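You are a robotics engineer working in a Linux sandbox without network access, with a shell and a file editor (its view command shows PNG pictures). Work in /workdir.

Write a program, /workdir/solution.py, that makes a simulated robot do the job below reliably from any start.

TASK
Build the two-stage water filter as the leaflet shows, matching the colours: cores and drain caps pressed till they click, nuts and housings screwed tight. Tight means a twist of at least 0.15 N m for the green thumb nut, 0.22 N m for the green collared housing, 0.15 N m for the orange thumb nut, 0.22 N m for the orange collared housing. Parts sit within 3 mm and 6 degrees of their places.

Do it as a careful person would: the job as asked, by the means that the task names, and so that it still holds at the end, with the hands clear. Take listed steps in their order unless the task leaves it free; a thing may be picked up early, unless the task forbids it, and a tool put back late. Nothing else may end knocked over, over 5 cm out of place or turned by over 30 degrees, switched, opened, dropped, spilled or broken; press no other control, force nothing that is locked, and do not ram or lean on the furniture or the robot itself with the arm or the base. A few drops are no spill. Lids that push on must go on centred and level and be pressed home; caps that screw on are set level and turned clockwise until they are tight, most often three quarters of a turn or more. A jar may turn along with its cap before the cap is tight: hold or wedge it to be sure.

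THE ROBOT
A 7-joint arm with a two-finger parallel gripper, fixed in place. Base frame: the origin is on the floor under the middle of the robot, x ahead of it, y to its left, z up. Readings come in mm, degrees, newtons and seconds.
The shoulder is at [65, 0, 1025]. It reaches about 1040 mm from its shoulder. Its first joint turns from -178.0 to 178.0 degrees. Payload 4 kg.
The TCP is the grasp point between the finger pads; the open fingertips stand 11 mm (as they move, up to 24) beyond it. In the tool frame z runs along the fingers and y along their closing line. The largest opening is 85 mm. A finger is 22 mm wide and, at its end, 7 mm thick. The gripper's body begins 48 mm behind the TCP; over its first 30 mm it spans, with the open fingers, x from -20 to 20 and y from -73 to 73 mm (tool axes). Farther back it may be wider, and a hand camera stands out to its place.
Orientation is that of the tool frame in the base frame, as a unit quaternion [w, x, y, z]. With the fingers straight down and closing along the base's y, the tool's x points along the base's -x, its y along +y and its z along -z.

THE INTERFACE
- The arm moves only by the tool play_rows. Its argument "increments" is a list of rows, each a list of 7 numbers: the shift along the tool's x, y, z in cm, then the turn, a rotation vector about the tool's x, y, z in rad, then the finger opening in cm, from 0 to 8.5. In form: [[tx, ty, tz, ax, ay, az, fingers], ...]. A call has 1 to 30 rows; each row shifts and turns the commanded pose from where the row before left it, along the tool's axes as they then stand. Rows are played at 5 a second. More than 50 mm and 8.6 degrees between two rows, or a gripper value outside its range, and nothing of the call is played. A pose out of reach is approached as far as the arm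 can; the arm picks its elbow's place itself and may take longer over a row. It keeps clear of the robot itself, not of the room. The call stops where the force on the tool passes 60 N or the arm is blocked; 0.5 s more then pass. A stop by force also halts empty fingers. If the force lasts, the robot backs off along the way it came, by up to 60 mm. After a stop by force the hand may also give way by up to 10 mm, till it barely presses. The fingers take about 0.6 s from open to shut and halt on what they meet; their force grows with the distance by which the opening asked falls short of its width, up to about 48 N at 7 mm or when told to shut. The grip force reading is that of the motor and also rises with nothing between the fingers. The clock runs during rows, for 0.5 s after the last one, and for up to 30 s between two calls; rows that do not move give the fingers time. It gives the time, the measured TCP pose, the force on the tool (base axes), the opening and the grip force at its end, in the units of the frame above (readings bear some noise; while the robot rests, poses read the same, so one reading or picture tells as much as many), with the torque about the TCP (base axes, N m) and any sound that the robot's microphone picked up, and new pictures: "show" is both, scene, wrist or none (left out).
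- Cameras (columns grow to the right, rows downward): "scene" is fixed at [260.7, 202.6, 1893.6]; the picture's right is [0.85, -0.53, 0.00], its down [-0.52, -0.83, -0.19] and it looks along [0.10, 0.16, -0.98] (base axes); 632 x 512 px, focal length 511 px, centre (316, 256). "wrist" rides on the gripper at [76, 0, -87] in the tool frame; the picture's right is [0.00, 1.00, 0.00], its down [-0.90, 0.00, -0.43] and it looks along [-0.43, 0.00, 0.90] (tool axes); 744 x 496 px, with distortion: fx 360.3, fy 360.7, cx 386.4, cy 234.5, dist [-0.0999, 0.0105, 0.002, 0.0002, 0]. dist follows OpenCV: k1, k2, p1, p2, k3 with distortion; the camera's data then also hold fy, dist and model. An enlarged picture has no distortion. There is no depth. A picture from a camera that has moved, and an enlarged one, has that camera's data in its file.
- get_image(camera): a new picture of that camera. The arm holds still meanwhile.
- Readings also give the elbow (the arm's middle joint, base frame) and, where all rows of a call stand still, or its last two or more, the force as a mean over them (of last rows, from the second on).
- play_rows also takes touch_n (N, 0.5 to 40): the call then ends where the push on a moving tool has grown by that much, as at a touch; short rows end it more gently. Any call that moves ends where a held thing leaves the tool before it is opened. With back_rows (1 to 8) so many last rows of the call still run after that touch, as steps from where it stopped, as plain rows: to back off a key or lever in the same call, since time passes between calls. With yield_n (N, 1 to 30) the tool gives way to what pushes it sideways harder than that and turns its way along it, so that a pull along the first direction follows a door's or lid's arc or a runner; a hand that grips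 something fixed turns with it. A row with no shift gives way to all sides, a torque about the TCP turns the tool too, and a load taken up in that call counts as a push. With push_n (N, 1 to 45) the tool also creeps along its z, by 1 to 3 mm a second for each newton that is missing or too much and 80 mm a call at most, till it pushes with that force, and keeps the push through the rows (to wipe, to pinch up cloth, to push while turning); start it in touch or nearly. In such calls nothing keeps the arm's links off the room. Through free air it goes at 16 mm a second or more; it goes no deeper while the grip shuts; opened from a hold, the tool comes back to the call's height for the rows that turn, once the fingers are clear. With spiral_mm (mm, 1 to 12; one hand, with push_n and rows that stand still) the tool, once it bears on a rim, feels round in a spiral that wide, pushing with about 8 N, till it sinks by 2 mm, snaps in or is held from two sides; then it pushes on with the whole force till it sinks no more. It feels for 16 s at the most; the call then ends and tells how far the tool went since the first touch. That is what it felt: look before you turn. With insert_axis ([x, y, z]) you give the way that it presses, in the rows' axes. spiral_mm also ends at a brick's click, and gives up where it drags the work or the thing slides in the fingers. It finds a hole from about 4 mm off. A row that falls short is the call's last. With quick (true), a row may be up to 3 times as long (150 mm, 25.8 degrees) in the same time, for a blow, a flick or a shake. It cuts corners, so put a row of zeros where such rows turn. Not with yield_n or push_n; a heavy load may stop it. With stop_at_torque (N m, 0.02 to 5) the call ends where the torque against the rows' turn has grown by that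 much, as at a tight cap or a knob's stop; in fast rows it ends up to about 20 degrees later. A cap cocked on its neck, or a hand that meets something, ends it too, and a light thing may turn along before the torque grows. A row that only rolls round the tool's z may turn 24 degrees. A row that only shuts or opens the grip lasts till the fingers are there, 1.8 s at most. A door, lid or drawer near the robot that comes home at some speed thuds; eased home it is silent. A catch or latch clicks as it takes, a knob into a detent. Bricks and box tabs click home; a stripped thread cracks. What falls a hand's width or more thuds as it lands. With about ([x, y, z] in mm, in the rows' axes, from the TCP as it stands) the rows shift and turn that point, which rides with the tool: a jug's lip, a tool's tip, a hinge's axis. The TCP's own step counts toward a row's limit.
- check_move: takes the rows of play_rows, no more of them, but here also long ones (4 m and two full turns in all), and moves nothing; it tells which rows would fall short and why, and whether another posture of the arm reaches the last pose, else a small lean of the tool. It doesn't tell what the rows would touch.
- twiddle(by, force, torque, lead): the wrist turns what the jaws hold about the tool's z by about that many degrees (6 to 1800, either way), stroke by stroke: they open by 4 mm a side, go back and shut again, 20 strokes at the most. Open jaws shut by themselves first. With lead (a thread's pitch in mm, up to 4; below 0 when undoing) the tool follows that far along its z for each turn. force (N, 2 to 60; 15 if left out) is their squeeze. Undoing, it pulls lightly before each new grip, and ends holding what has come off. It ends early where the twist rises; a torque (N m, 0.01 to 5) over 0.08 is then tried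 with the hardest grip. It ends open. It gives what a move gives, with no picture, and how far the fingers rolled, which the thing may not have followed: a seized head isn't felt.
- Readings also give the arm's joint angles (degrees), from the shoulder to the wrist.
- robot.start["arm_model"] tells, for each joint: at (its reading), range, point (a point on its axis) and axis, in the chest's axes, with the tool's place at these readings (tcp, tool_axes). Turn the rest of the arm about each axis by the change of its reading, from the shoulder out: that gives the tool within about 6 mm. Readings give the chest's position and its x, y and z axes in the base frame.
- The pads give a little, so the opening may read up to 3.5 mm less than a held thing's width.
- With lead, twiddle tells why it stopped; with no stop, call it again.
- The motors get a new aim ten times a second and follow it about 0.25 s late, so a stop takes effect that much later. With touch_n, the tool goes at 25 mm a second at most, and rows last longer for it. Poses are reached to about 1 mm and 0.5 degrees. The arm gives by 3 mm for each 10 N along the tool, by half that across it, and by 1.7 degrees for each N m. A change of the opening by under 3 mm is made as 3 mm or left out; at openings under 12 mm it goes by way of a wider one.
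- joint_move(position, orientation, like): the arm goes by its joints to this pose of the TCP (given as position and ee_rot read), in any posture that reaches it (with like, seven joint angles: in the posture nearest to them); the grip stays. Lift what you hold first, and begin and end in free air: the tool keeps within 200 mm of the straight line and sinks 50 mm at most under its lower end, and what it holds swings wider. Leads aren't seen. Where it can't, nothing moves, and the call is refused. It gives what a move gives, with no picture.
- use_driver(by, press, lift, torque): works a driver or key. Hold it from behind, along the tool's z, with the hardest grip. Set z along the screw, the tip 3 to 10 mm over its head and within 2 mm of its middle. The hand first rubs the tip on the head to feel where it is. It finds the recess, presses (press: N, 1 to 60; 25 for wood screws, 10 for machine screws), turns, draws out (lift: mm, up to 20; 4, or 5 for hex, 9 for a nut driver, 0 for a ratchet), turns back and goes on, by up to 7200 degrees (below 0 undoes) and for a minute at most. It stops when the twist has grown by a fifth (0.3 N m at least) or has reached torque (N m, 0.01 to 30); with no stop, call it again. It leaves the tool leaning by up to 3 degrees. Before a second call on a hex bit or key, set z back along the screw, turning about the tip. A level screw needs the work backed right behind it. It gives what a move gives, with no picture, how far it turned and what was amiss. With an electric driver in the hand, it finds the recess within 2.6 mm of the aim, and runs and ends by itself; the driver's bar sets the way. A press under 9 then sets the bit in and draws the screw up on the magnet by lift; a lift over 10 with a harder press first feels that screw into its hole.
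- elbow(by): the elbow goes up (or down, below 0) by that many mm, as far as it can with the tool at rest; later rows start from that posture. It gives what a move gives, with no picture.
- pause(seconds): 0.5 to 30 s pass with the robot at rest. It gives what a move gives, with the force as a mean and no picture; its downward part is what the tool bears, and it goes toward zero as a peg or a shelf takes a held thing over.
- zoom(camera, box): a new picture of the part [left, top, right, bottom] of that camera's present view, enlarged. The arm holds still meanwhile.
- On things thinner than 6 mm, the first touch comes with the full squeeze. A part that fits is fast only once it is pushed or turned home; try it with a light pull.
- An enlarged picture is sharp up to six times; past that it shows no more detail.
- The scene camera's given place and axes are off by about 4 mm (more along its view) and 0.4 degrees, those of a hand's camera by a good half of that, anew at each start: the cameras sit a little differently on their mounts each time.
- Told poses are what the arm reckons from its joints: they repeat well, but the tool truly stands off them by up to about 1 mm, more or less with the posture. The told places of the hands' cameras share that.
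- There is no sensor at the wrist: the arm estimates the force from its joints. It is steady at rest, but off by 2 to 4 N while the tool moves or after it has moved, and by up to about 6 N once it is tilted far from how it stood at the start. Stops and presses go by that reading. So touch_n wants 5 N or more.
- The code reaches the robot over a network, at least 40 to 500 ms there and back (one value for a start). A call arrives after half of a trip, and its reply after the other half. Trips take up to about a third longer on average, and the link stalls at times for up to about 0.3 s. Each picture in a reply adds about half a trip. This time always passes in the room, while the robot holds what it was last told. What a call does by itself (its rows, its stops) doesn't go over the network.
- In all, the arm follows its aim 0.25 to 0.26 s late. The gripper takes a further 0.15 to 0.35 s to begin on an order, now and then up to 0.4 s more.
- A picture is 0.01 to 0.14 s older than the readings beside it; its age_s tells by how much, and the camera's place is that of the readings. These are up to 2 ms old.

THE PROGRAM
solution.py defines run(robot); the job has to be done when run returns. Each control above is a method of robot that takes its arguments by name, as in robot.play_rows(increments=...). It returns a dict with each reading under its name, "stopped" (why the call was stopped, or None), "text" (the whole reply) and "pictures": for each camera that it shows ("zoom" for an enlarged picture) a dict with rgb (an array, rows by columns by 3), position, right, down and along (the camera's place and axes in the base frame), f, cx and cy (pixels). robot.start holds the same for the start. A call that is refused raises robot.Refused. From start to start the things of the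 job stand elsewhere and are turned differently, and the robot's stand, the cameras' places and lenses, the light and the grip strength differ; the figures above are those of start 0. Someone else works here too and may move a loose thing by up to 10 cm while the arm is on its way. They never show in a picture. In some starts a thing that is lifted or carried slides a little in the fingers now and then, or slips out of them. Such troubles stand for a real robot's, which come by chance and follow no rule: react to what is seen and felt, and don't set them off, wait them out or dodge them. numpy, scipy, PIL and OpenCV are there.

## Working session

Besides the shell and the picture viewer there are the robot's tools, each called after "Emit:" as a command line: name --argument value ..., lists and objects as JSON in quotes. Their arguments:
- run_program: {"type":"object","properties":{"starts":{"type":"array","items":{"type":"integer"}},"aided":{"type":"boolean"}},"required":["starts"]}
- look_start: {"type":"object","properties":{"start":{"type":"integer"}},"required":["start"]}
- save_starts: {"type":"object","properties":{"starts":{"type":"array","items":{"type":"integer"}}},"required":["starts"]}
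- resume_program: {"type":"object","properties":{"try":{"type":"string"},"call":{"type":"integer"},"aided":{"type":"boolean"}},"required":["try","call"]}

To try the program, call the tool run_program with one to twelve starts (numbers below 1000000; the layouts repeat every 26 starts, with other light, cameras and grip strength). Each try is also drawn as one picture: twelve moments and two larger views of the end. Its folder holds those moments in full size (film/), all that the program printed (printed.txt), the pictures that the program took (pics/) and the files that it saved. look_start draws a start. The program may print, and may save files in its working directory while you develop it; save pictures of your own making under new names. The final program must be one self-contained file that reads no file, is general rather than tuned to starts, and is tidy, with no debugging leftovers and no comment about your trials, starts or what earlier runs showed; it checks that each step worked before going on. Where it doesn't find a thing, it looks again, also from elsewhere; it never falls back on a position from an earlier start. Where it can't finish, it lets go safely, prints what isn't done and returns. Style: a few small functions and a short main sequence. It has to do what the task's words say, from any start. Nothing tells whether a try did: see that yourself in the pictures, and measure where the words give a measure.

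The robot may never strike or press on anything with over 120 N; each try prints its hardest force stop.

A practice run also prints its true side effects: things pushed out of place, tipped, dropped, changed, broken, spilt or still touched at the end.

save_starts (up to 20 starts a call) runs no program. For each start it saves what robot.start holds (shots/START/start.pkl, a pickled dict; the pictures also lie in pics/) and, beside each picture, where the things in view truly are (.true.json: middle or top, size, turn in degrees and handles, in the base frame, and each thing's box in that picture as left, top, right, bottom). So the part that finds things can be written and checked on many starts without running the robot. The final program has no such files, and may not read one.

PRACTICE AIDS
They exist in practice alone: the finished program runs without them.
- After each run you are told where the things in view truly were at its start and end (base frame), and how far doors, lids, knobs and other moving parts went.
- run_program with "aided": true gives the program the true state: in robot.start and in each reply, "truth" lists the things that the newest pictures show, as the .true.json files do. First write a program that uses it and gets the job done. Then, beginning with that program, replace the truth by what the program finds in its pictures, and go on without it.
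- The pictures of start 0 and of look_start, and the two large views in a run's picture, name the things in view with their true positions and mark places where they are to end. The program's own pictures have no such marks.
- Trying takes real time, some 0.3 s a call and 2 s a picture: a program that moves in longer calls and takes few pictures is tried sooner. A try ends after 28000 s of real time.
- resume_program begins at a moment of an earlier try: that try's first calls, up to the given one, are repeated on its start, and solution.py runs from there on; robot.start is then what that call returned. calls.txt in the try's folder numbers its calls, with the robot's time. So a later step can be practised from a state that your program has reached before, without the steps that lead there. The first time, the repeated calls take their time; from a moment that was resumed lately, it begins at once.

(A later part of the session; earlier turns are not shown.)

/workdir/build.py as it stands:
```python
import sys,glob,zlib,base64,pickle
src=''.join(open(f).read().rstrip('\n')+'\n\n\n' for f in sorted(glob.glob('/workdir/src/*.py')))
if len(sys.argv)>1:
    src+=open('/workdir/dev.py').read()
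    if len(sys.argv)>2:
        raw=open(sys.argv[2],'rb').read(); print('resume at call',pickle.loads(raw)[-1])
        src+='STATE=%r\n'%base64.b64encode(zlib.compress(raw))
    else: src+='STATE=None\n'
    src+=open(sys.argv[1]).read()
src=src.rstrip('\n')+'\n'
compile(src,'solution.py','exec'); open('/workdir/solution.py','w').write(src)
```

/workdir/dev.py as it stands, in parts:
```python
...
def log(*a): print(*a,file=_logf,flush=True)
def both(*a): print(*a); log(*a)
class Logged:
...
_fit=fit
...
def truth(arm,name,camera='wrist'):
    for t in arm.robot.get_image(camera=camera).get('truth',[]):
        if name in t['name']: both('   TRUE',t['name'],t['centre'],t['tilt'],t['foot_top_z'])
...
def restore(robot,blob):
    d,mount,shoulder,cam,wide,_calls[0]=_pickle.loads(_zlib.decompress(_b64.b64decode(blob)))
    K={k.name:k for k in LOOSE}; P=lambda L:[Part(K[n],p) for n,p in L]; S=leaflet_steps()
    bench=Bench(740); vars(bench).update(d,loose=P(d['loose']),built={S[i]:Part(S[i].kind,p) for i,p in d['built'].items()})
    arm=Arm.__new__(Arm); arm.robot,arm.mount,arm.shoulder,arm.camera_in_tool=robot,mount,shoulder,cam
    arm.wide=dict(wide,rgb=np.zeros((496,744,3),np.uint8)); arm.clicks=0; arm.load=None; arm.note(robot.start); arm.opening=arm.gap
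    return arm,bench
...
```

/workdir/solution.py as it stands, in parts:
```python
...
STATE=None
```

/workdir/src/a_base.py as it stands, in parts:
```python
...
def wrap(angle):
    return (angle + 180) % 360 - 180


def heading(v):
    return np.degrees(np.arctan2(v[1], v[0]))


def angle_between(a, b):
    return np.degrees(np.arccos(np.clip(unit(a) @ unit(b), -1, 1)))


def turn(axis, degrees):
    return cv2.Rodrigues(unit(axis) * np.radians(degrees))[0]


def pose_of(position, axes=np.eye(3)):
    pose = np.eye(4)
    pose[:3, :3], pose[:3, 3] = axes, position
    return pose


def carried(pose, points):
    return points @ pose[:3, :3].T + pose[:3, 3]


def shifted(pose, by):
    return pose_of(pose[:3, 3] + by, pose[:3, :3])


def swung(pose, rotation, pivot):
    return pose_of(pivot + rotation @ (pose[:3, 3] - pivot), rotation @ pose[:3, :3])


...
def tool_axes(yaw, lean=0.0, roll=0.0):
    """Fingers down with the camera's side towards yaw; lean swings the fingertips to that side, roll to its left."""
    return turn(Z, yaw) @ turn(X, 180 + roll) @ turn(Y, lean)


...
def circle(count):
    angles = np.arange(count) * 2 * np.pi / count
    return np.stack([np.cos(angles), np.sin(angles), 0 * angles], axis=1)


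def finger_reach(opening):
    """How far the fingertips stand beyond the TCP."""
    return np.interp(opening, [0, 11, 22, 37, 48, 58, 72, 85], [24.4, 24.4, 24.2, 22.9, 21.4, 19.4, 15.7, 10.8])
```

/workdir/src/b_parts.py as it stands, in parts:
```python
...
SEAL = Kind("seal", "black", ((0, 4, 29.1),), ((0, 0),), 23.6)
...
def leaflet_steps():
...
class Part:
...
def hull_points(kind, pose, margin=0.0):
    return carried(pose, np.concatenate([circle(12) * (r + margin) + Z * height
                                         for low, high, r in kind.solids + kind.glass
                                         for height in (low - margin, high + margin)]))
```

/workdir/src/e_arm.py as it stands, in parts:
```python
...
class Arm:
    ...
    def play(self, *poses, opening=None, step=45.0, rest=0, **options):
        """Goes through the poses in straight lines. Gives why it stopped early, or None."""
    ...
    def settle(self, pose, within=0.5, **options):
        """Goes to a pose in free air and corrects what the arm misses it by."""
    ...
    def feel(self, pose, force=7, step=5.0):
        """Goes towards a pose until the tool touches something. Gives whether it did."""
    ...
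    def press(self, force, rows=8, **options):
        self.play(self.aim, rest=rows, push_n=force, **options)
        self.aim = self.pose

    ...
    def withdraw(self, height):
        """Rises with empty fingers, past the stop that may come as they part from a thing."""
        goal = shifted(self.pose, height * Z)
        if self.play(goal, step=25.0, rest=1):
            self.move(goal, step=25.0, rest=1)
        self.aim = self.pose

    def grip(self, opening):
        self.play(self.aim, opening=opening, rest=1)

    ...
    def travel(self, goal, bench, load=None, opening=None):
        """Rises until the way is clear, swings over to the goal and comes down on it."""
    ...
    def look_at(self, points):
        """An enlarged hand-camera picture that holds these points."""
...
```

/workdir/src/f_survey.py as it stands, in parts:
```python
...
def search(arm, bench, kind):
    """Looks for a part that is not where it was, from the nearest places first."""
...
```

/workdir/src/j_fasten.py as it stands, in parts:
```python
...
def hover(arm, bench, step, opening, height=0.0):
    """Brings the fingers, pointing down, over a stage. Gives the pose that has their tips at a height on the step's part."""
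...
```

```bash
cd /workdir; cat > /tmp/st.py <<'E'
import re,glob,sys
import numpy as np
for run in sorted(glob.glob('/workdir/runs/03[01]*')):
    L=open(run+'/log.txt').read().split('\n'); ctx='';step=''
    out=[]
    for i,l in enumerate(L):
        if l.startswith('## step'): step=l[8:30]
        if l.startswith(' > '): ctx=l.split()[1]
        if ctx=='press_seal' and ('touch_n' in l or 'push_n' in l):
            m=re.search(r"_n': (\d+)\} t [\d.]+ \[[^,]*, [^,]*, ([\d.]+)\].* gap ([\d.]+)",l)
            out.append(('| '+step[:1]+' ' if m[1]=='7' else '')+m[2][1:]+('' if float(m[3])<52 else '*'))
    print(run[-11:],' '.join(out)[:200])
print()
for run in sorted(glob.glob('/workdir/runs/03[01]*')):
    L=open(run+'/log.txt').read().split('\n'); ctx='';step=''
    for i,l in enumerate(L):
        if l.startswith('## step'): step=l[8:30]
        if l.startswith(' > '): ctx=l.split()[1]
        if 'left the tool' in l and ctx not in('press_seal','tip_seal') and l.startswith('    ') or 'thud' in l or '60' in l.split(']')[-1] and 'force' in l: print(run[-11:],step,ctx,re.sub(r' +',' ',re.sub(r'q \[[^]]*\]','',l))[:170])
        if ctx=='set_down' and l.startswith(' > '): print('   ',run[-11:],step,'set_down')
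E
python3 /tmp/st.py
```

```text
/030_start1 | 0 18.5 12.3 08.3 | 1 18.3 14.5 08.3
/030_start4 | 0 20.4 15.0 09.4 | 1 18.9 18.5 13.4 | 1 13.8 13.3 08.3
/030_start5 | 0 21.3 19.6 08.7 | 1 22.6 08.5
031_start10 | 0 20.2 19.4 08.9 | 1 09.4
031_start11 | 0 15.2 13.2 08.2 | 1 19.6 17.9 10.1
031_start12 | 0 18.8 17.9 17.1 | 0 17.9 17.4 08.1 | 1 21.1 20.1 16.5 | 1 16.7 16.2 09.9*
/031_start2 | 0 22.3 20.6 17.8* | 0 24.4 23.5 08.2* | 1 21.2 19.7 18.6 | 1 18.9 18.6 17.4* | 1 18.1 17.7 16.8 | 1 17.3 17.1 16.5 | 1 16.8 16.6 15.3 | 1 15.5 15.2 14.1 | 1 14.6 13.7 12.7 | 1 13.0 12.7 12.0 | 1 12.
/031_start3 | 0 20.5 14.4 08.1 | 1 21.2 08.2
/031_start5 | 0 19.5 15.6 08.5 | 1 20.7 19.9 08.6
/031_start6 | 0 15.2 09.8 07.6 | 1 13.9 13.3 07.7
/031_start7 | 0 13.3 09.5
/031_start8 | 0 17.8 17.1 08.8 | 1 22.6 18.6 17.0* | 1 15.5 14.8 08.5
/031_start9 | 0 19.7 17.9 08.1 | 1 17.9 07.3* | 1 19.8 18.0 17.5* | 1 22.5 16.2 15.2* | 1 23.8 22.0 20.5* | 1 15.7 13.8 10.3* | 1 22.8 20.5 19.8

    /030_start1 2 the green core of th set_down
/030_start1 2 the green core of th press_home  152 play 5 t 272.4 [413.0, 344.9, 848.4] F [0.7, 0.8, -0.5] gap 16.7 0.1 stopped in row 2: the held thing left the tool; the commanded pose is now the measured one 
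    /030_start1 3 the orange core of t set_down
    /030_start1 3 the orange core of t set_down
/030_start1 3 the orange core of t press_home  204 play 5 t 379.8 [487.2, 269.9, 847.8] F [0.9, 0.4, -1.4] gap 17.6 0.1 stopped in row 2: the held thing left the tool; the commanded pose is now the measured one 
/030_start1 4 the white disc of th in_hand  222 play 9 {'push_n': 10, 'spiral_mm': 4} t 412.7 [411.8, 343.5, 847.5] F [-0.1, 0.1, 0.3] gap 30.8 0.0 stopped in row 9: the held thing left the tool; the commanded pos
/030_start1 4 the white disc of th in_hand  | stopped in row 9: the held thing left the tool; the commanded pose is now the measured one
/030_start1 9 the blue disc of the deliver  305 play 17 t 558.9 [253.7, 365.3, 920.7] F [0.3, 0.3, -0.2] gap 0.0 30.0 stopped in row 4: the held thing left the tool; the commanded pose is now the measured one thud
/030_start4 2 the green core of th press_home  144 play 5 t 270.0 [305.5, 451.3, 847.9] F [0.6, 1.5, 1.5] gap 16.7 0.0 stopped in row 2: the held thing left the tool; the commanded pose is now the measured one 
    /030_start4 3 the orange core of t set_down
/030_start4 3 the orange core of t press_home  184 play 5 t 350.9 [380.7, 376.4, 854.4] F [-0.9, 1.5, 0.5] gap 16.7 0.0 stopped in row 3: the held thing left the tool; the commanded pose is now the measured one 
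    /030_start4 8 the white disc of th set_down
    /030_start4 8 the white disc of th set_down
/030_start4 8 the white disc of th in_hand  316 play 9 {'push_n': 10, 'spiral_mm': 4} t 586.4 [305.4, 451.7, 839.8] F [1.5, 1.3, -0.6] gap 36.3 18.6 stopped in row 9: the held thing left the tool; the commanded po
/030_start4 8 the white disc of th in_hand  | stopped in row 9: the held thing left the tool; the commanded pose is now the measured one
    /030_start4 16 the green housing o set_down
/030_start5 3 the orange core of t press_home  176 play 5 t 373.2 [484.4, 199.2, 848.4] F [-0.4, 0.5, -0.7] gap 17.2 0.1 stopped in row 2: the held thing left the tool; the commanded pose is now the measured one 
    /030_start5 4 the white disc of th set_down
031_start10 3 the orange core of t is_on_stage  154 play 5 t 291.5 [534.7, 148.1, 852.8] F [0.7, 0.1, -0.2] gap 17.2 0.1 stopped in row 3: the held thing left the tool; the commanded pose is now the measured one 
031_start10 4 the white disc of th deliver  164 play 15 t 307.4 [394.0, 49.0, 875.3] F [-0.6, -1.3, 1.2] gap 32.0 0.0 stopped in row 3: the held thing left the tool; the commanded pose is now the measured one 
031_start10 4 the white disc of th in_hand  183 play 9 {'push_n': 10, 'spiral_mm': 4} t 343.0 [534.9, 254.2, 826.4] F [-0.9, -3.4, 4.3] gap 32.8 4.9 stopped in row 9: the held thing left the tool; the commanded po
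031_start10 4 the white disc of th in_hand  | stopped in row 9: the held thing left the tool; the commanded pose is now the measured one
031_start10 12 the white disc of t take  336 play 2 t 589.5 [395.0, 49.1, 764.3] F [-0.4, -0.4, 1.2] gap 33.5 10.6 stopped in row 2: the held thing left the tool; the commanded pose is now the measured one 
    031_start11 2 the green core of th set_down
    031_start11 3 the orange core of t set_down
031_start11 8 the white disc of th in_hand  266 play 9 {'push_n': 10, 'spiral_mm': 4} t 507.1 [306.3, 521.5, 845.2] F [-2.3, -1.0, 2.8] gap 32.5 4.5 stopped in row 9: the held thing left the tool; the commanded po
031_start11 8 the white disc of th in_hand  | stopped in row 9: the held thing left the tool; the commanded pose is now the measured one
031_start12 2 the green core of th is_on_stage  166 play 5 t 301.9 [446.3, 382.0, 845.1] F [-1.0, 1.9, 0.8] gap 16.8 0.0 stopped in row 2: the held thing left the tool; the commanded pose is now the measured one 
031_start12 8 the white disc of th in_hand  275 play 11 {'touch_n': 7} t 494.3 [447.2, 380.5, 860.8] F [-0.8, 1.5, 0.6] gap 32.9 4.3 stopped in row 8: the held thing left the tool; the commanded pose is now the me
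031_start12 12 the white disc of t in_hand  345 play 9 {'push_n': 10, 'spiral_mm': 4} t 620.9 [448.7, 376.6, 863.7] F [-2.5, 2.4, -2.8] gap 41.5 0.2 stopped in row 9: the held thing left the tool; the commanded po
031_start12 12 the white disc of t in_hand  | stopped in row 9: the held thing left the tool; the commanded pose is now the measured one
    031_start12 17 the orange housing  set_down
/031_start2 2 the green core of th is_on_stage  258 play 5 t 455.6 [447.0, 381.9, 852.8] F [-0.9, 1.0, 1.5] gap 17.2 0.0 stopped in row 3: the held thing left the tool; the commanded pose is now the measured one 
    /031_start2 3 the orange core of t set_down
/031_start2 3 the orange core of t is_on_stage  294 play 5 t 530.7 [522.3, 306.9, 853.0] F [-0.1, 0.8, 0.6] gap 16.8 0.0 stopped in row 3: the held thing left the tool; the commanded pose is now the measured one 
    /031_start2 16 the green housing o set_down
/031_start2 16 the green housing o set_down  563 play 27 t 1391.6 [755.2, 257.2, 920.3] F [-0.5, 0.3, -0.5] gap 0.0 10.1 stopped in row 5: the held thing left the tool; the commanded pose is now the measured one th
    /031_start2 16 the green housing o set_down
/031_start2 16 the green housing o set_down  584 play 23 t 1432.8 [609.9, 428.3, 879.4] F [1.4, 1.1, 1.2] gap 0.0 23.4 stopped in row 9: the held thing left the tool; the commanded pose is now the measured one thud
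    /031_start2 16 the green housing o set_down
/031_start2 16 the green housing o set_down  614 play 20 t 1488.3 [280.9, 460.6, 839.8] F [0.1, 1.4, 2.0] gap 0.0 18.7 stopped in row 15: the held thing left the tool; the commanded pose is now the measured one 
/031_start2 18 the red cap of the  is_on_stage  726 play 5 t 1996.2 [446.9, 381.9, 945.4] F [0.0, -0.2, 0.4] gap 6.4 1.2 stopped in row 3: the held thing left the tool; the commanded pose is now the measured one 
    /031_start3 2 the green core of th set_down
/031_start3 2 the green core of th is_on_stage  141 play 5 t 276.2 [412.5, 415.5, 849.9] F [-1.5, -0.8, -2.9] gap 17.3 0.0 stopped in row 3: the held thing left the tool; the commanded pose is now the measured one 
    /031_start3 3 the orange core of t set_down
/031_start3 19 the red cap of the  is_on_stage  565 play 5 t 1599.8 [487.3, 341.0, 951.7] F [-0.4, -0.2, -2.1] gap 6.1 0.1 stopped in row 3: the held thing left the tool; the commanded pose is now the measured one 
/031_start5 3 the orange core of t is_on_stage  178 play 5 t 385.1 [484.1, 199.1, 848.5] F [-1.3, 0.9, -1.0] gap 17.2 0.0 stopped in row 2: the held thing left the tool; the commanded pose is now the measured one 
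/031_start5 4 the white disc of th in_hand  191 play 15 {'touch_n': 7} t 410.9 [484.7, 303.8, 827.1] F [-0.2, -0.3, 1.1] gap 32.5 6.1 stopped in row 15: the held thing left the tool; the commanded pose is now the 
/031_start5 8 the white disc of th in_hand  267 play 9 {'push_n': 10, 'spiral_mm': 4} t 552.1 [486.3, 304.9, 845.8] F [-1.0, 0.7, 1.1] gap 32.8 5.9 stopped in row 9: the force on the tool passed its limit at 60 N 
/031_start5 8 the white disc of th in_hand  | stops so far: 1, the hardest at 60 N | stopped in row 9: the force on the tool passed its limit at 60 N (the readings are from after the stop); the commanded pose is n
    /031_start6 2 the green core of th set_down
/031_start6 2 the green core of th is_on_stage  152 play 5 t 277.4 [376.3, 449.3, 844.3] F [1.7, -0.7, 0.2] gap 16.8 0.7 stopped in row 3: the held thing left the tool; the commanded pose is now the measured one 
    /031_start6 3 the orange core of t set_down
    /031_start8 2 the green core of th set_down
/031_start8 2 the green core of th is_on_stage  164 play 5 t 295.5 [377.1, 522.5, 844.0] F [0.3, 0.1, -0.7] gap 17.1 0.0 stopped in row 2: the held thing left the tool; the commanded pose is now the measured one 
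```

```bash
cd /workdir; cat > exp.py <<'E'
def seal_fit(arm, bench, step):
    goal=bench.goal(step,9)
    view=arm.look_at(hull_points(SEAL,goal,10))
    guesses=[bench.goal(step),goal]+[swung(goal,turn(axis,14),goal[:3,3]) for axis in circle(6)]
    pose,share=max((_fit(view,SEAL,g,[X,Y,2*Z],[4*X,4*Y]) for g in guesses),key=lambda f:f[1])
    both('seal',pose[:3,3],'tilt %.1f'%angle_between(pose[:3,2],Z),'high side %.0f'%heading(-pose[:3,2]),share)
    truth(arm,'seal')
    return Part(SEAL,pose,share)
def run(robot):
    robot=Logged(robot); arm,bench=restore(robot,STATE); step=leaflet_steps()[1]
    bench.built[step]=Part(SEAL,bench.goal(step))
    for k in range(2):
        hover(arm,bench,step,85)
        seal=seal_fit(arm,bench,step)
        if seal.pose[2,3]<787: break
        top=bench.bosses['orange']; az=heading(top-arm.shoulder)
        yaw=az if seal.tilt<5 else min((heading(-seal.pose[:3,2])+s for s in(90,-90)),key=lambda y:abs(wrap(y-az)))
        pose=pose_of(bench.goal(step)[:3,3]+(4+finger_reach(50))*Z,tool_axes(yaw))
        arm.travel(shifted(pose,30*Z),bench,opening=49)
        arm.settle(shifted(pose,22*Z),within=.4)
        arm.feel(pose,step=3)
        for force,opening in((12,49),(20,49),(28,46),(36,46),(44,43)):
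            if arm.pose[2,3]>pose[2,3]+.8:
                arm.press(force,opening=opening); both(force,arm.pose[:3,3],arm.gap,arm.squeeze); truth(arm,'seal')
        arm.grip(52)
        arm.withdraw(70)
    seal_fit(arm,bench,step)
E
python3 build.py exp.py runs/031_start9/state_01.pkl; sed -n '108,114p' runs/031_start9/calls.txt | cut -c1-150; grep -n -B3 -m1 'free_hand' <(W=100 ./L 031_start2 '## step 1' '## step 2'); W=100 ./L 031_start2 '## step 1' '## step 2' | sed -n '48,56p'
```

```text
resume at call 65
108 208.4 s play_rows
109 208.6 s zoom
110 211.9 s play_rows
111 212.1 s zoom
112 213.5 s play_rows
113 214.6 s play_rows
114 216.1 s play_rows
58- 124 p12 t 225.7 [521.3, 306.5, 879.0] gap 85.2 0.1 
59- fit 28 black seal [521.4 306.9 792.6] tilt 1.2 moved [-0.3 0.2 8.8] 1.2deg share 0.89
60- sits False
61: > free_hand
 115 p12 t 210.1 [522.1, 306.7, 879.0] gap 85.2 0.1 
 116 p4 t 211.5 [521.7, 306.9, 830.4] gap 50.4 0.0 
 117 p8 {'touch_n': 7} t 213.6 [522.3, 306.9, 818.9] gap 50.4 0.0 row 7: TOUCH 
 118 p9 {'push_n': 12} t 216.1 [522.6, 307.0, 818.6] gap 50.8 2.4 
 119 p9 {'push_n': 20} t 218.5 [522.9, 307.0, 817.4] gap 52.0 7.3 
 120 p4 t 219.5 [521.7, 307.1, 852.5] gap 50.4 0.0 row 3: the held thing left the tool 
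 121 p3 t 220.7 [523.0, 307.4, 887.3] gap 50.4 0.1 
 122 p2 t 222.4 [523.0, 307.4, 887.3] gap 85.2 0.0 
 fit 27 black seal [522.3 306.5 792.9] tilt 0.4 moved [ 0.7 -0.3 9.1] 0.4deg share 0.91
```

Emit:
resume_program --try "031_start9" --call 111 --aided true

```text
start 9: the program ran to its end; ended at 258 s after 28 calls; force stops 0; side effects: none; picture: runs/032_start9/film.png
truly, at the start (base frame, mm): housing seal middle [511.0, 253.0, 760.0], turned -45.0 degrees; white felt pad middle [397.0, 568.0, 745.0], turned -70.0 degrees; black carbon disc middle [423.0, 737.0, 745.0], turned 28.0 degrees; white felt pad middle [487.0, 545.0, 745.0], turned 165.0 degrees; black carbon disc middle [161.0, 755.0, 745.0], turned -54.0 degrees; white felt pad middle [215.0, 424.0, 745.0], turned 61.0 degrees; housing seal middle [576.0, 188.0, 760.0], turned -45.0 degrees; yellow strainer disc middle [250.0, 478.0, 744.0], turned -139.0 degrees; blue softener ring middle [182.0, 548.0, 746.0], turned -154.0 degrees; blue softener ring middle [298.0, 353.0, 746.0], turned -144.0 degrees; blue softener ring middle [587.0, 425.0, 746.0], turned -135.0 degrees; yellow strainer disc middle [39.0, 682.0, 744.0], turned 162.0 degrees; green core tube middle [422.0, 183.0, 752.0], turned -41.0 degrees; green thumb nut middle [256.0, 720.0, 745.0], turned -21.0 degrees; green collared housing middle [672.0, 352.0, 768.0], turned -148.0 degrees; red drain cap middle [526.0, 151.0, 747.0], turned -37.0 degrees
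truly, at the end (base frame, mm): housing seal middle [376.0, 452.0, 786.0], turned -46.0 degrees; white felt pad middle [397.0, 568.0, 745.0], turned -70.0 degrees; black carbon disc middle [423.0, 737.0, 745.0], turned 28.0 degrees; white felt pad middle [487.0, 545.0, 745.0], turned 165.0 degrees; black carbon disc middle [161.0, 755.0, 745.0], turned -54.0 degrees; white felt pad middle [215.0, 424.0, 745.0], turned 61.0 degrees; housing seal middle [451.0, 376.0, 786.0], turned -51.0 degrees; yellow strainer disc middle [250.0, 478.0, 744.0], turned -139.0 degrees; blue softener ring middle [182.0, 548.0, 746.0], turned -154.0 degrees; blue softener ring middle [298.0, 353.0, 746.0], turned -144.0 degrees; blue softener ring middle [587.0, 425.0, 746.0], turned -135.0 degrees; yellow strainer disc middle [39.0, 682.0, 744.0], turned 162.0 degrees; green core tube middle [422.0, 183.0, 752.0], turned -41.0 degrees; green thumb nut middle [256.0, 720.0, 745.0], turned -21.0 degrees; green collared housing middle [672.0, 352.0, 768.0], turned -148.0 degrees; red drain cap middle [526.0, 151.0, 747.0], turned -37.0 degrees
seal [451.6 375.1 793.1] tilt 17.2 high side 153 0.7655786350148368
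   TRUE housing seal [376.0, 452.0, 786.0] 0 [784.0, 788.0]
   TRUE housing seal [452.0, 376.0, 795.0] 17 [781.0, 808.0]
12 [450.  376.9 824.1] 50.4 3.4
   TRUE housing seal [376.0, 452.0, 786.0] 0 [784.0, 788.0]
   TRUE housing seal [452.0, 376.0, 795.0] 13 [784.0, 806.0]
20 [451.1 375.8 808.5] 50.4 4.0
   TRUE housing seal [376.0, 452.0, 786.0] 0 [784.0, 788.0]
   TRUE housing seal [451.0, 376.0, 786.0] 0 [784.0, 788.0]
seal [451.1 375.6 792.9] tilt 17.4 high side -43 0.8309859154929577
   TRUE housing seal [376.0, 452.0, 786.0] 0 [784.0, 788.0]
   TRUE housing seal [451.0, 376.0, 786.0] 0 [784.0, 788.0]
seal [451.4 375.2 793.8] tilt 12.0 high side -144 0.8243626062322946
   TRUE housing seal [376.0, 452.0, 786.0] 0 [784.0, 788.0]
   TRUE housing seal [451.0, 376.0, 786.0] 0 [784.0, 788.0]
```

```bash
cd /workdir; cat > /tmp/st2.py <<'E'
import re,glob,sys
for run in sorted(glob.glob('/workdir/runs/031*')):
    L=open(run+'/log.txt').read().split('\n'); ctx='';step=''
    for i,l in enumerate(L):
        if l.startswith('## step'): step=l[8:10]; first=True
        if l.startswith(' > '): ctx=l.split()[1]
        if ctx=='free_hand': first=False
        if l.startswith('   sits False') and first and int(step)>1:
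            nxt=next(((L[j-1],L[j]) for j in range(i+1,len(L)) if L[j].startswith('   sits')),None)
            print(run[-7:],step,ctx,re.sub(' +',' ',L[i-1])); print('            next',re.sub(' +',' ',nxt[0]),nxt[1])
E
python3 /tmp/st2.py; W=170 ./L 031_start5 '## step 8' '## step 9' | tail -32
```

```text
start10 10 in_hand  fit 75 black disc [534.5 254.7 834.8] tilt 6.9 moved [-0.2 0.3 1.8] 6.9deg share 0.91
            next  fit 76 black disc [534.4 254.6 833.4] tilt 1.8 moved [-0.2 0.3 0.4] 1.8deg share 0.91    sits True
start10 11 in_hand  fit 82 blue disc [535.3 148.4 836.3] tilt 0.7 moved [0.5 0.2 3.3] 0.7deg share 0.95
            next  fit 83 blue disc [535.1 148.6 834.6] tilt 2.4 moved [0.2 0.4 1.7] 2.4deg share 0.84    sits True
start12 18 is_on_stage  fit 120 red cap [447.6 380.8 882.4] tilt 0.2 moved [ 1. -1. 4.8] 0.2deg share 0.96
            next  fit 121 red cap [446.7 381.2 879.5] tilt 0.4 moved [ 0.2 -0.5 1.8] 0.4deg share 0.99    sits True
_start5 12 in_hand  fit 85 white disc [483.8 304.2 845.9] tilt 7.7 moved [-0.1 -0.7 2.8] 7.7deg share 0.93
            next  fit 86 white disc [483.8 304.4 843.6] tilt 0.4 moved [-0.2 -0.4 0.4] 0.4deg share 0.85    sits True
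_start6 10 in_hand  fit 75 black disc [376.6 449.5 833.9] tilt 7.6 moved [-0.1 0.3 1.7] 7.6deg share 0.96
            next  fit 76 black disc [376.3 450.1 832.3] tilt 2.0 moved [-0.4 0.8 0.1] 2.0deg share 0.98    sits True
_start8 12 in_hand  fit 89 white disc [375.9 522.6 845. ] tilt 5.4 moved [0. 0.2 1.7] 5.4deg share 0.98
            next  fit 90 white disc [376.2 522.4 843.7] tilt 1.7 moved [0.2 0. 0.4] 1.7deg share 0.93    sits True
_start8 18 is_on_stage  fit 125 red cap [377.5 521.7 882.8] tilt 0.2 moved [ 1.6 -0.7 4.6] 0.2deg share 0.95
            next  fit 126 red cap [376.1 522.2 878.7] tilt 0.1 moved [ 0.2 -0.2 0.5] 0.1deg share 0.99    sits True
## step 8 the white disc of the green stage
 > approach white disc
 252 p17 t 525.8 [363.0, 483.0, 837.1] gap 85.3 0.0 
 fit 59 white disc [363.1 484.4 740.4] tilt 0.0 moved [0.3 0. 0.3] 0.0deg share 1.00
 < approach merit 5.8 ylr [30. 0. -0.] held [ 0. -0. 24.4] cpu 1.4
 > take
 255 p3 t 529.1 [363.4, 483.5, 808.6] gap 48.4 0.0 
 256 p2 t 530.3 [363.6, 483.8, 809.9] gap 48.4 0.0 
 257 p10 {'touch_n': 8} t 533.1 [363.0, 484.3, 764.7] gap 48.4 0.1 
 258 p2 t 534.7 [363.1, 484.5, 765.2] gap 33.3 7.6 
 259 p4 t 536.3 [363.3, 484.3, 789.3] gap 33.3 7.4 
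 < take merit 5.8 ylr [30.3 -0.1 -0.1] held [-0. 0.1 24.8] cpu 0.0
 > deliver
 260 p14 t 540.0 [484.7, 305.6, 910.1] gap 33.3 7.2 
 > in_hand
 fit 60 white disc [484.2 306. 885.3] tilt 0.2 moved [-0.4 0.5 -0.1] 0.1deg share 0.98
 fit 61 white disc [484.6 306.3 885.9] tilt 0.8 moved [-0.1 0.8 0.6] 0.7deg share 0.97
 fit 62 white disc [484.5 306.2 885.8] tilt 0.7 moved [-0.2 0.7 0.4] 0.7deg share 0.98
 < in_hand merit 5.8 ylr [30.3 -0.1 0. ] held [-0.1 -0.6 24.8] cpu 0.2
 262 p2 t 541.8 [485.9, 304.8, 895.0] gap 33.3 7.3 
 263 p2 t 542.9 [484.2, 304.9, 895.0] gap 33.3 7.7 
 264 p2 t 544.2 [484.5, 304.8, 895.2] gap 33.3 7.4 
 265 p2 t 545.4 [484.4, 304.8, 895.3] gap 33.3 7.3 
 266 p11 {'touch_n': 7} t 548.0 [484.4, 303.8, 865.3] gap 33.3 6.8 row 9: TOUCH 
 267 p9 {'push_n': 10, 'spiral_mm': 4} t 552.1 [486.3, 304.9, 845.8] gap 32.8 5.9 row 9: the force on the tool passed its limit at 60 N (the readings are from after the s
 | stops so far: 1, the hardest at 60 N | row 9: the force on the tool passed its limit at 60 N (the readings are from after the stop)
 268 p2 t 553.7 [486.5, 304.5, 845.9] gap 48.4 0.2 
 269 p4 t 555.3 [487.0, 304.2, 916.6] gap 48.4 0.0 
 fit 63 white disc [483.7 303.8 823.9] tilt 0.5 moved [-0.3 -1. 0.8] 0.5deg share 0.87
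 sits True
== saved 09 call 270 t 555.3
## step 9 the blue disc of the orange stage
```

```bash
cd /workdir; W=170 ./L 031_start2 '## step 16' '## step 18' | sed -n '100,175p' | grep -vE "^ [0-9]+ p[0-9]+ t|is_on_stage" | cut -c1-150 | head -40; grep -h -E '< (take|in_hand)' runs/031_start2/log.txt | sed -E 's/ +/ /g; s/merit.*held//; s/cpu.*//' | paste - - | head -24
```

```text
 fit 134 green housing [449. 375.7 791.2] tilt 7.5 moved [ 2.2 -5.9 -2.5] 7.5deg share 0.71
 sits False
 fit 135 green housing [448.4 380.5 782.6] tilt 2.7 moved [ 1.6 -1.1 -5.1] 2.7deg share 0.75
 sits False
 > approach green housing
 > search green housing
 fit 136 green housing [307.7 363.3 768.1] tilt 91.1 moved [ 0.2 -0.5 -0.7] 0.9deg share 0.97
 < approach merit 5.3 ylr [126.3 -36. -0. ] held [-41. -0. 34.9] cpu 4.7
 > take
 635 p10 {'touch_n': 8} t 1532.6 [276.5, 406.1, 772.7] gap 65.2 0.1 
 < take merit 5.3 ylr [126.1 -36.2 0.2] held [-40. -0.1 35.6] cpu 0.0
 > deliver
 > in_hand
 fit 137 green housing [445.1 382.3 884.9] tilt 1.2 moved [-1.6 1. -1.1] 0.8deg share 1.00
 fit 138 green housing [445.2 382.2 886.4] tilt 0.8 moved [-1.5 0.9 0.4] 0.4deg share 1.00
 fit 139 green housing [445.1 382.1 886.6] tilt 0.8 moved [-1.6 0.8 0.5] 0.4deg share 1.00
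 < in_hand merit 5.3 ylr [ 0.1 54.7 -0.3] held [-41.9 -1. 34.9] cpu 0.2
 645 p16 {'touch_n': 7} t 1553.9 [441.7, 380.8, 856.9] gap 53.6 47.3 row 16: TOUCH 
 646 p9 {'push_n': 10, 'spiral_mm': 4} t 1557.9 [441.4, 381.0, 849.9] gap 53.6 47.5 row 9: it sank and bears again, or is held from two sides 
 | row 9: it sank and bears again, or is held from two sides
 > screw_tight
 fit 140 green housing [447.1 382.2 795. ] tilt 0.4 moved [0.4 0.6 1.2] 0.4deg share 0.96
 sits True
 655 p5 {'touch_n': 7} t 1572.1 [446.4, 381.2, 870.9] gap 65.2 0.1 
 656 twid 0 {'by': 720, 'torque': 0.55, 'lead': 2.0} t 1622.5 [446.5, 380.1, 872.4] gap 66.0 0.0 
 | fingers rolled: 720.0 | strokes: 5
 658 twid 0 {'by': 720, 'torque': 0.55, 'lead': 2.0} t 1682.6 [447.0, 380.4, 869.8] gap 65.6 0.0 
 | fingers rolled: 720.0 | strokes: 5
 660 twid 0 {'by': 720, 'torque': 0.55, 'lead': 2.0} t 1744.5 [446.7, 380.2, 868.0] gap 65.6 0.1 
 | fingers rolled: 720.0 | strokes: 5
 662 twid 0 {'by': 720, 'torque': 0.55, 'lead': 2.0} t 1769.3 [446.1, 380.8, 870.5] gap 65.6 0.0 the twist at the wrist rose to the torque asked for 
 | fingers rolled: 73.0 | strokes: 3 | stopped: the twist at the wrist rose to the torque asked for
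 664 twid 0 {'by': 720, 'torque': 0.55, 'lead': 2.0} t 1781.9 [446.1, 381.0, 870.3] gap 65.6 0.1 the twist at the wrist rose to the torque asked for 
 | fingers rolled: 0.0 | strokes: 2 | stopped: the twist at the wrist rose to the torque asked for
 666 join 0 t 1789.3 [446.9, 379.9, 1029.4] gap 65.6 0.1 
 fit 141 green housing [446.5 381.6 787.3] tilt 0.1 moved [-0.3 0.1 -0.5] 0.1deg share 1.00
 sits True
== saved 17 call 668 t 1793.6
## step 17 the orange housing of the orange stage
 > approach orange housing
 < take  [45.3 0.4 28.9] 	 < in_hand  [45. -0.3 28.5] 
 < take  [-37.3 -0.5 10.1] 	 < take  [-34.1 -0.2 33.3] 
 < in_hand  [-34.1 0.2 33.5] 	 < take  [ 0.4 -0.2 24.6] 
 < in_hand  [ 0. -0.8 24.5] 	 < take  [-0.3 0.2 26.2] 
 < in_hand  [-1.5 -0.7 26.3] 	 < take  [ 0.9 0. 24.4] 
 < in_hand  [-0.6 -0.8 24.5] 	 < take  [ 0.3 -0.3 24.4] 
 < in_hand  [-0.2 -0.8 24.5] 	 < take  [-0.7 0.1 24.3] 
 < in_hand  [-1.2 -0.6 24.3] 	 < take  [ 0.4 -0. 24.6] 
 < in_hand  [ 0.1 -0.6 24.6] 	 < take  [-0.6 -0.2 24.4] 
 < in_hand  [-1.5 -0.8 24.5] 	 < take  [ 0.4 -0.1 24.3] 
 < in_hand  [-0.7 -0.8 24.4] 	 < take  [-0.8 0.5 24.8] 
 < in_hand  [-1.3 -0.7 24.7] 	 < take  [-0.3 -0.6 24.3] 
 < in_hand  [-0.9 -1.4 24.4] 	 < take  [-0.3 -0.4 25.6] 
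 < in_hand  [-0.5 -1. 25.6] 	 < take  [ 0. 0.6 24.3] 
 < in_hand  [ 0.1 -0.9 24.3] 	 < take  [-50.2 -0.2 0.8] 
 < take  [-46.7 1.3 -11. ] 	 < take  [-49.7 0. 10.7] 
 < take  [-40. -0.1 35.6] 	 < in_hand  [-41.9 -1. 34.9] 
 < take  [37.6 0.3 38.8] 	 < in_hand  [37.4 -1.4 38.6] 
 < take  [ 0. 0.3 28. ] 	 < in_hand  [-0.1 -0.8 28.1] 
 < take  [ 0.2 0.3 28.2] 	 < in_hand  [-0. -1.2 28.2] 
```

```bash
cd /workdir; for r in 030_start4 031_start12; do grep -B1 -A3 '> set_down' runs/$r/log.txt | tail -5 | sed -E 's/ +/ /g; s/ q \[[^]]*\]//' | cut -c1-140; done; cat > exp.py <<'E'
def run(robot):
    robot=Logged(robot); arm,bench=restore(robot,STATE); arm.opening=0
    def tell(tag):
        r=robot.get_image(camera='scene')
        for t in robot.get_image(camera='wrist').get('truth',[])+r.get('truth',[]):
            if 'green coll' in t['name']: both(tag,arm.gap,arm.squeeze,carried(np.linalg.inv(arm.pose),np.array(t['centre'])),t['tilt']); return
        both(tag,arm.gap,'not listed')
    tell('start')
    for k in range(3):
        arm.play(shifted(arm.aim,30*Z),step=10,rest=1); tell('slow up')
    robot.pause(seconds=3); tell('pause')
    for k in range(3):
        arm.play(shifted(arm.aim,-80*Z),rest=1); tell('fast down')
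        arm.play(shifted(arm.aim,80*Z),rest=1); tell('fast up')
E
python3 build.py exp.py runs/031_start2/state_16.pkl
```

```text
 < take merit 1.3 ylr [16.8 -0.2 0. ] held [-50.2 0.5 4.8] cpu 0.0
 > set_down
 484 play 30 t 1290.3 [55.6, 501.6, 792.7] F [1.7, 0.0, 0.4] gap 53.2 36.7 
 485 play 1 t 1291.2 [55.5, 501.4, 792.4] F [1.7, -0.3, 0.0] gap 53.2 37.3 
 486 play 8 {'touch_n': 6} t 1293.4 [55.6, 501.3, 772.3] F [1.3, 0.0, 1.4] gap 53.2 36.9 
 < take merit 1.2 ylr [57.2 42.1 -0.2] held [-36. 0. -28.4] cpu 0.0
 > set_down
 476 play 30 t 1369.5 [473.3, 363.2, 958.1] F [0.6, -0.6, -0.8] gap 53.5 42.1 
 477 play 30 t 1376.1 [261.1, 454.0, 789.4] F [-0.7, 0.6, -3.3] gap 53.5 41.3 
 478 play 7 {'touch_n': 6} t 1378.5 [260.7, 456.3, 771.9] F [0.2, 0.3, -1.4] gap 53.5 41.4 stopped in row 7: TOUCH 
resume at call 555
```

Emit:
resume_program --try "031_start2" --call 562 --aided true

```text
start 2: the program ran to its end; ended at 1410 s after 32 calls; force stops 0; side effects: none; picture: runs/033_start2/film.png
truly, at the start (base frame, mm): housing seal middle [589.0, 184.0, 760.0], turned -47.0 degrees; white felt pad middle [331.0, 375.0, 745.0], turned 19.0 degrees; black carbon disc middle [124.0, 575.0, 745.0], turned 8.0 degrees; white felt pad middle [514.0, 476.0, 745.0], turned 43.0 degrees; black carbon disc middle [245.0, 515.0, 745.0], turned -147.0 degrees; white felt pad middle [225.0, 594.0, 745.0], turned -173.0 degrees; housing seal middle [651.0, 116.0, 760.0], turned -47.0 degrees; yellow strainer disc middle [228.0, 421.0, 744.0], turned -138.0 degrees; blue softener ring middle [87.0, 638.0, 746.0], turned 106.0 degrees; blue softener ring middle [350.0, 554.0, 746.0], turned -21.0 degrees; blue softener ring middle [183.0, 494.0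, 746.0], turned 144.0 degrees; yellow strainer disc middle [440.0, 541.0, 744.0], turned 4.0 degrees; green core tube middle [444.0, 181.0, 752.0], turned -129.0 degrees; green thumb nut middle [544.0, 104.0, 745.0], turned -151.0 degrees; green collared housing middle [760.0, 253.0, 768.0], turned 29.0 degrees; red drain cap middle [671.0, 40.0, 747.0], turned -125.0 degrees
truly, at the end (base frame, mm): housing seal middle [447.0, 381.0, 795.0], turned -48.0 degrees; white felt pad middle [446.0, 380.0, 828.0], turned 19.0 degrees; black carbon disc middle [447.0, 381.0, 838.0], turned 3.0 degrees; white felt pad middle [447.0, 381.0, 808.0], turned 40.0 degrees; black carbon disc middle [447.0, 381.0, 818.0], turned -141.0 degrees; white felt pad middle [447.0, 381.0, 848.0], turned -177.0 degrees; housing seal middle [522.0, 306.0, 788.0], turned -46.0 degrees; yellow strainer disc middle [522.0, 305.0, 849.0], turned -166.0 degrees; green core tube middle [447.0, 380.0, 827.0], turned -101.0 degrees; green thumb nut middle [447.0, 380.0, 858.0], turned 94.0 degrees; green collared housing middle [758.0, 271.0, 768.0], turned 104.0 degrees; red drain cap middle [671.0, 40.0, 747.0], turned -125.0 degrees; orange thumb nut middle [522.0, 305.0, 858.0], turned 2.0 degrees; orange collared housing middle [810.0, 86.0, 768.0], turned 114.0 degrees; red drain cap middle [612.0, 38.0, 747.0], turned -161.0 degrees; core block middle [639.0, 174.0, 750.0], turned -48.0 degrees
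start 53.2 47.6 [-1.   0.3  5.4] 92
slow up 53.2 47.3 [-1.3  0.6  5.8] 92
slow up 53.2 48.1 [-0.6 -0.2  5.4] 92
slow up 53.2 47.6 [-1.3 -0.7  5.8] 92
pause 53.2 47.6 [-1.3 -0.7  5.8] 92
fast down 52.8 46.2 [-1.1  0.1  4. ] 91
fast up 52.8 45.8 [-1.1  0.3  4.3] 91
fast down 0.0 38.0 [ 2.3  0.2 52.3] 92
fast up 0.0 36.5 [ -7.   -0.7 124.3] 92
fast down 0.0 37.6 [ 2.1 -0.7 52.2] 92
fast up 0.0 36.3 [ -8.6 -16.  124. ] 92
```

```bash
cd /workdir; ls runs/031_start2/pics | grep png | sort -n | sed -n '1,6p;$p' | tr '\n' ' '; ls runs/031_start2/pics | grep -c zoom.png; grep -c zoom runs/031_start2/calls.txt; ls runs/031_start9/pics | grep -c zoom.png; grep -c zoom runs/031_start9/calls.txt; cat runs/031_start2/pics/$(ls runs/031_start2/pics | grep zoom.json | head -1) | cut -c1-500; nproc; du -sh runs; df -h . | tail -1
```

```text
000_scene.png 000_wrist.png 004_wrist.png 006_zoom.png 009_zoom.png 011_zoom.png 817_zoom.png 115
115
31
31
{"position": [544.1, 391.5, 1146.3], "right": [0.6262, -0.7796, -0.0064], "down": [-0.7016, -0.5672, 0.4313], "along": [-0.3398, -0.2656, -0.9022], "f": 1358.1, "cx": 373.7, "cy": 587.9, "age_s": 0.112}
2
1.4G	runs
/dev/vda        252G  2.8G   79G   4% /
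```

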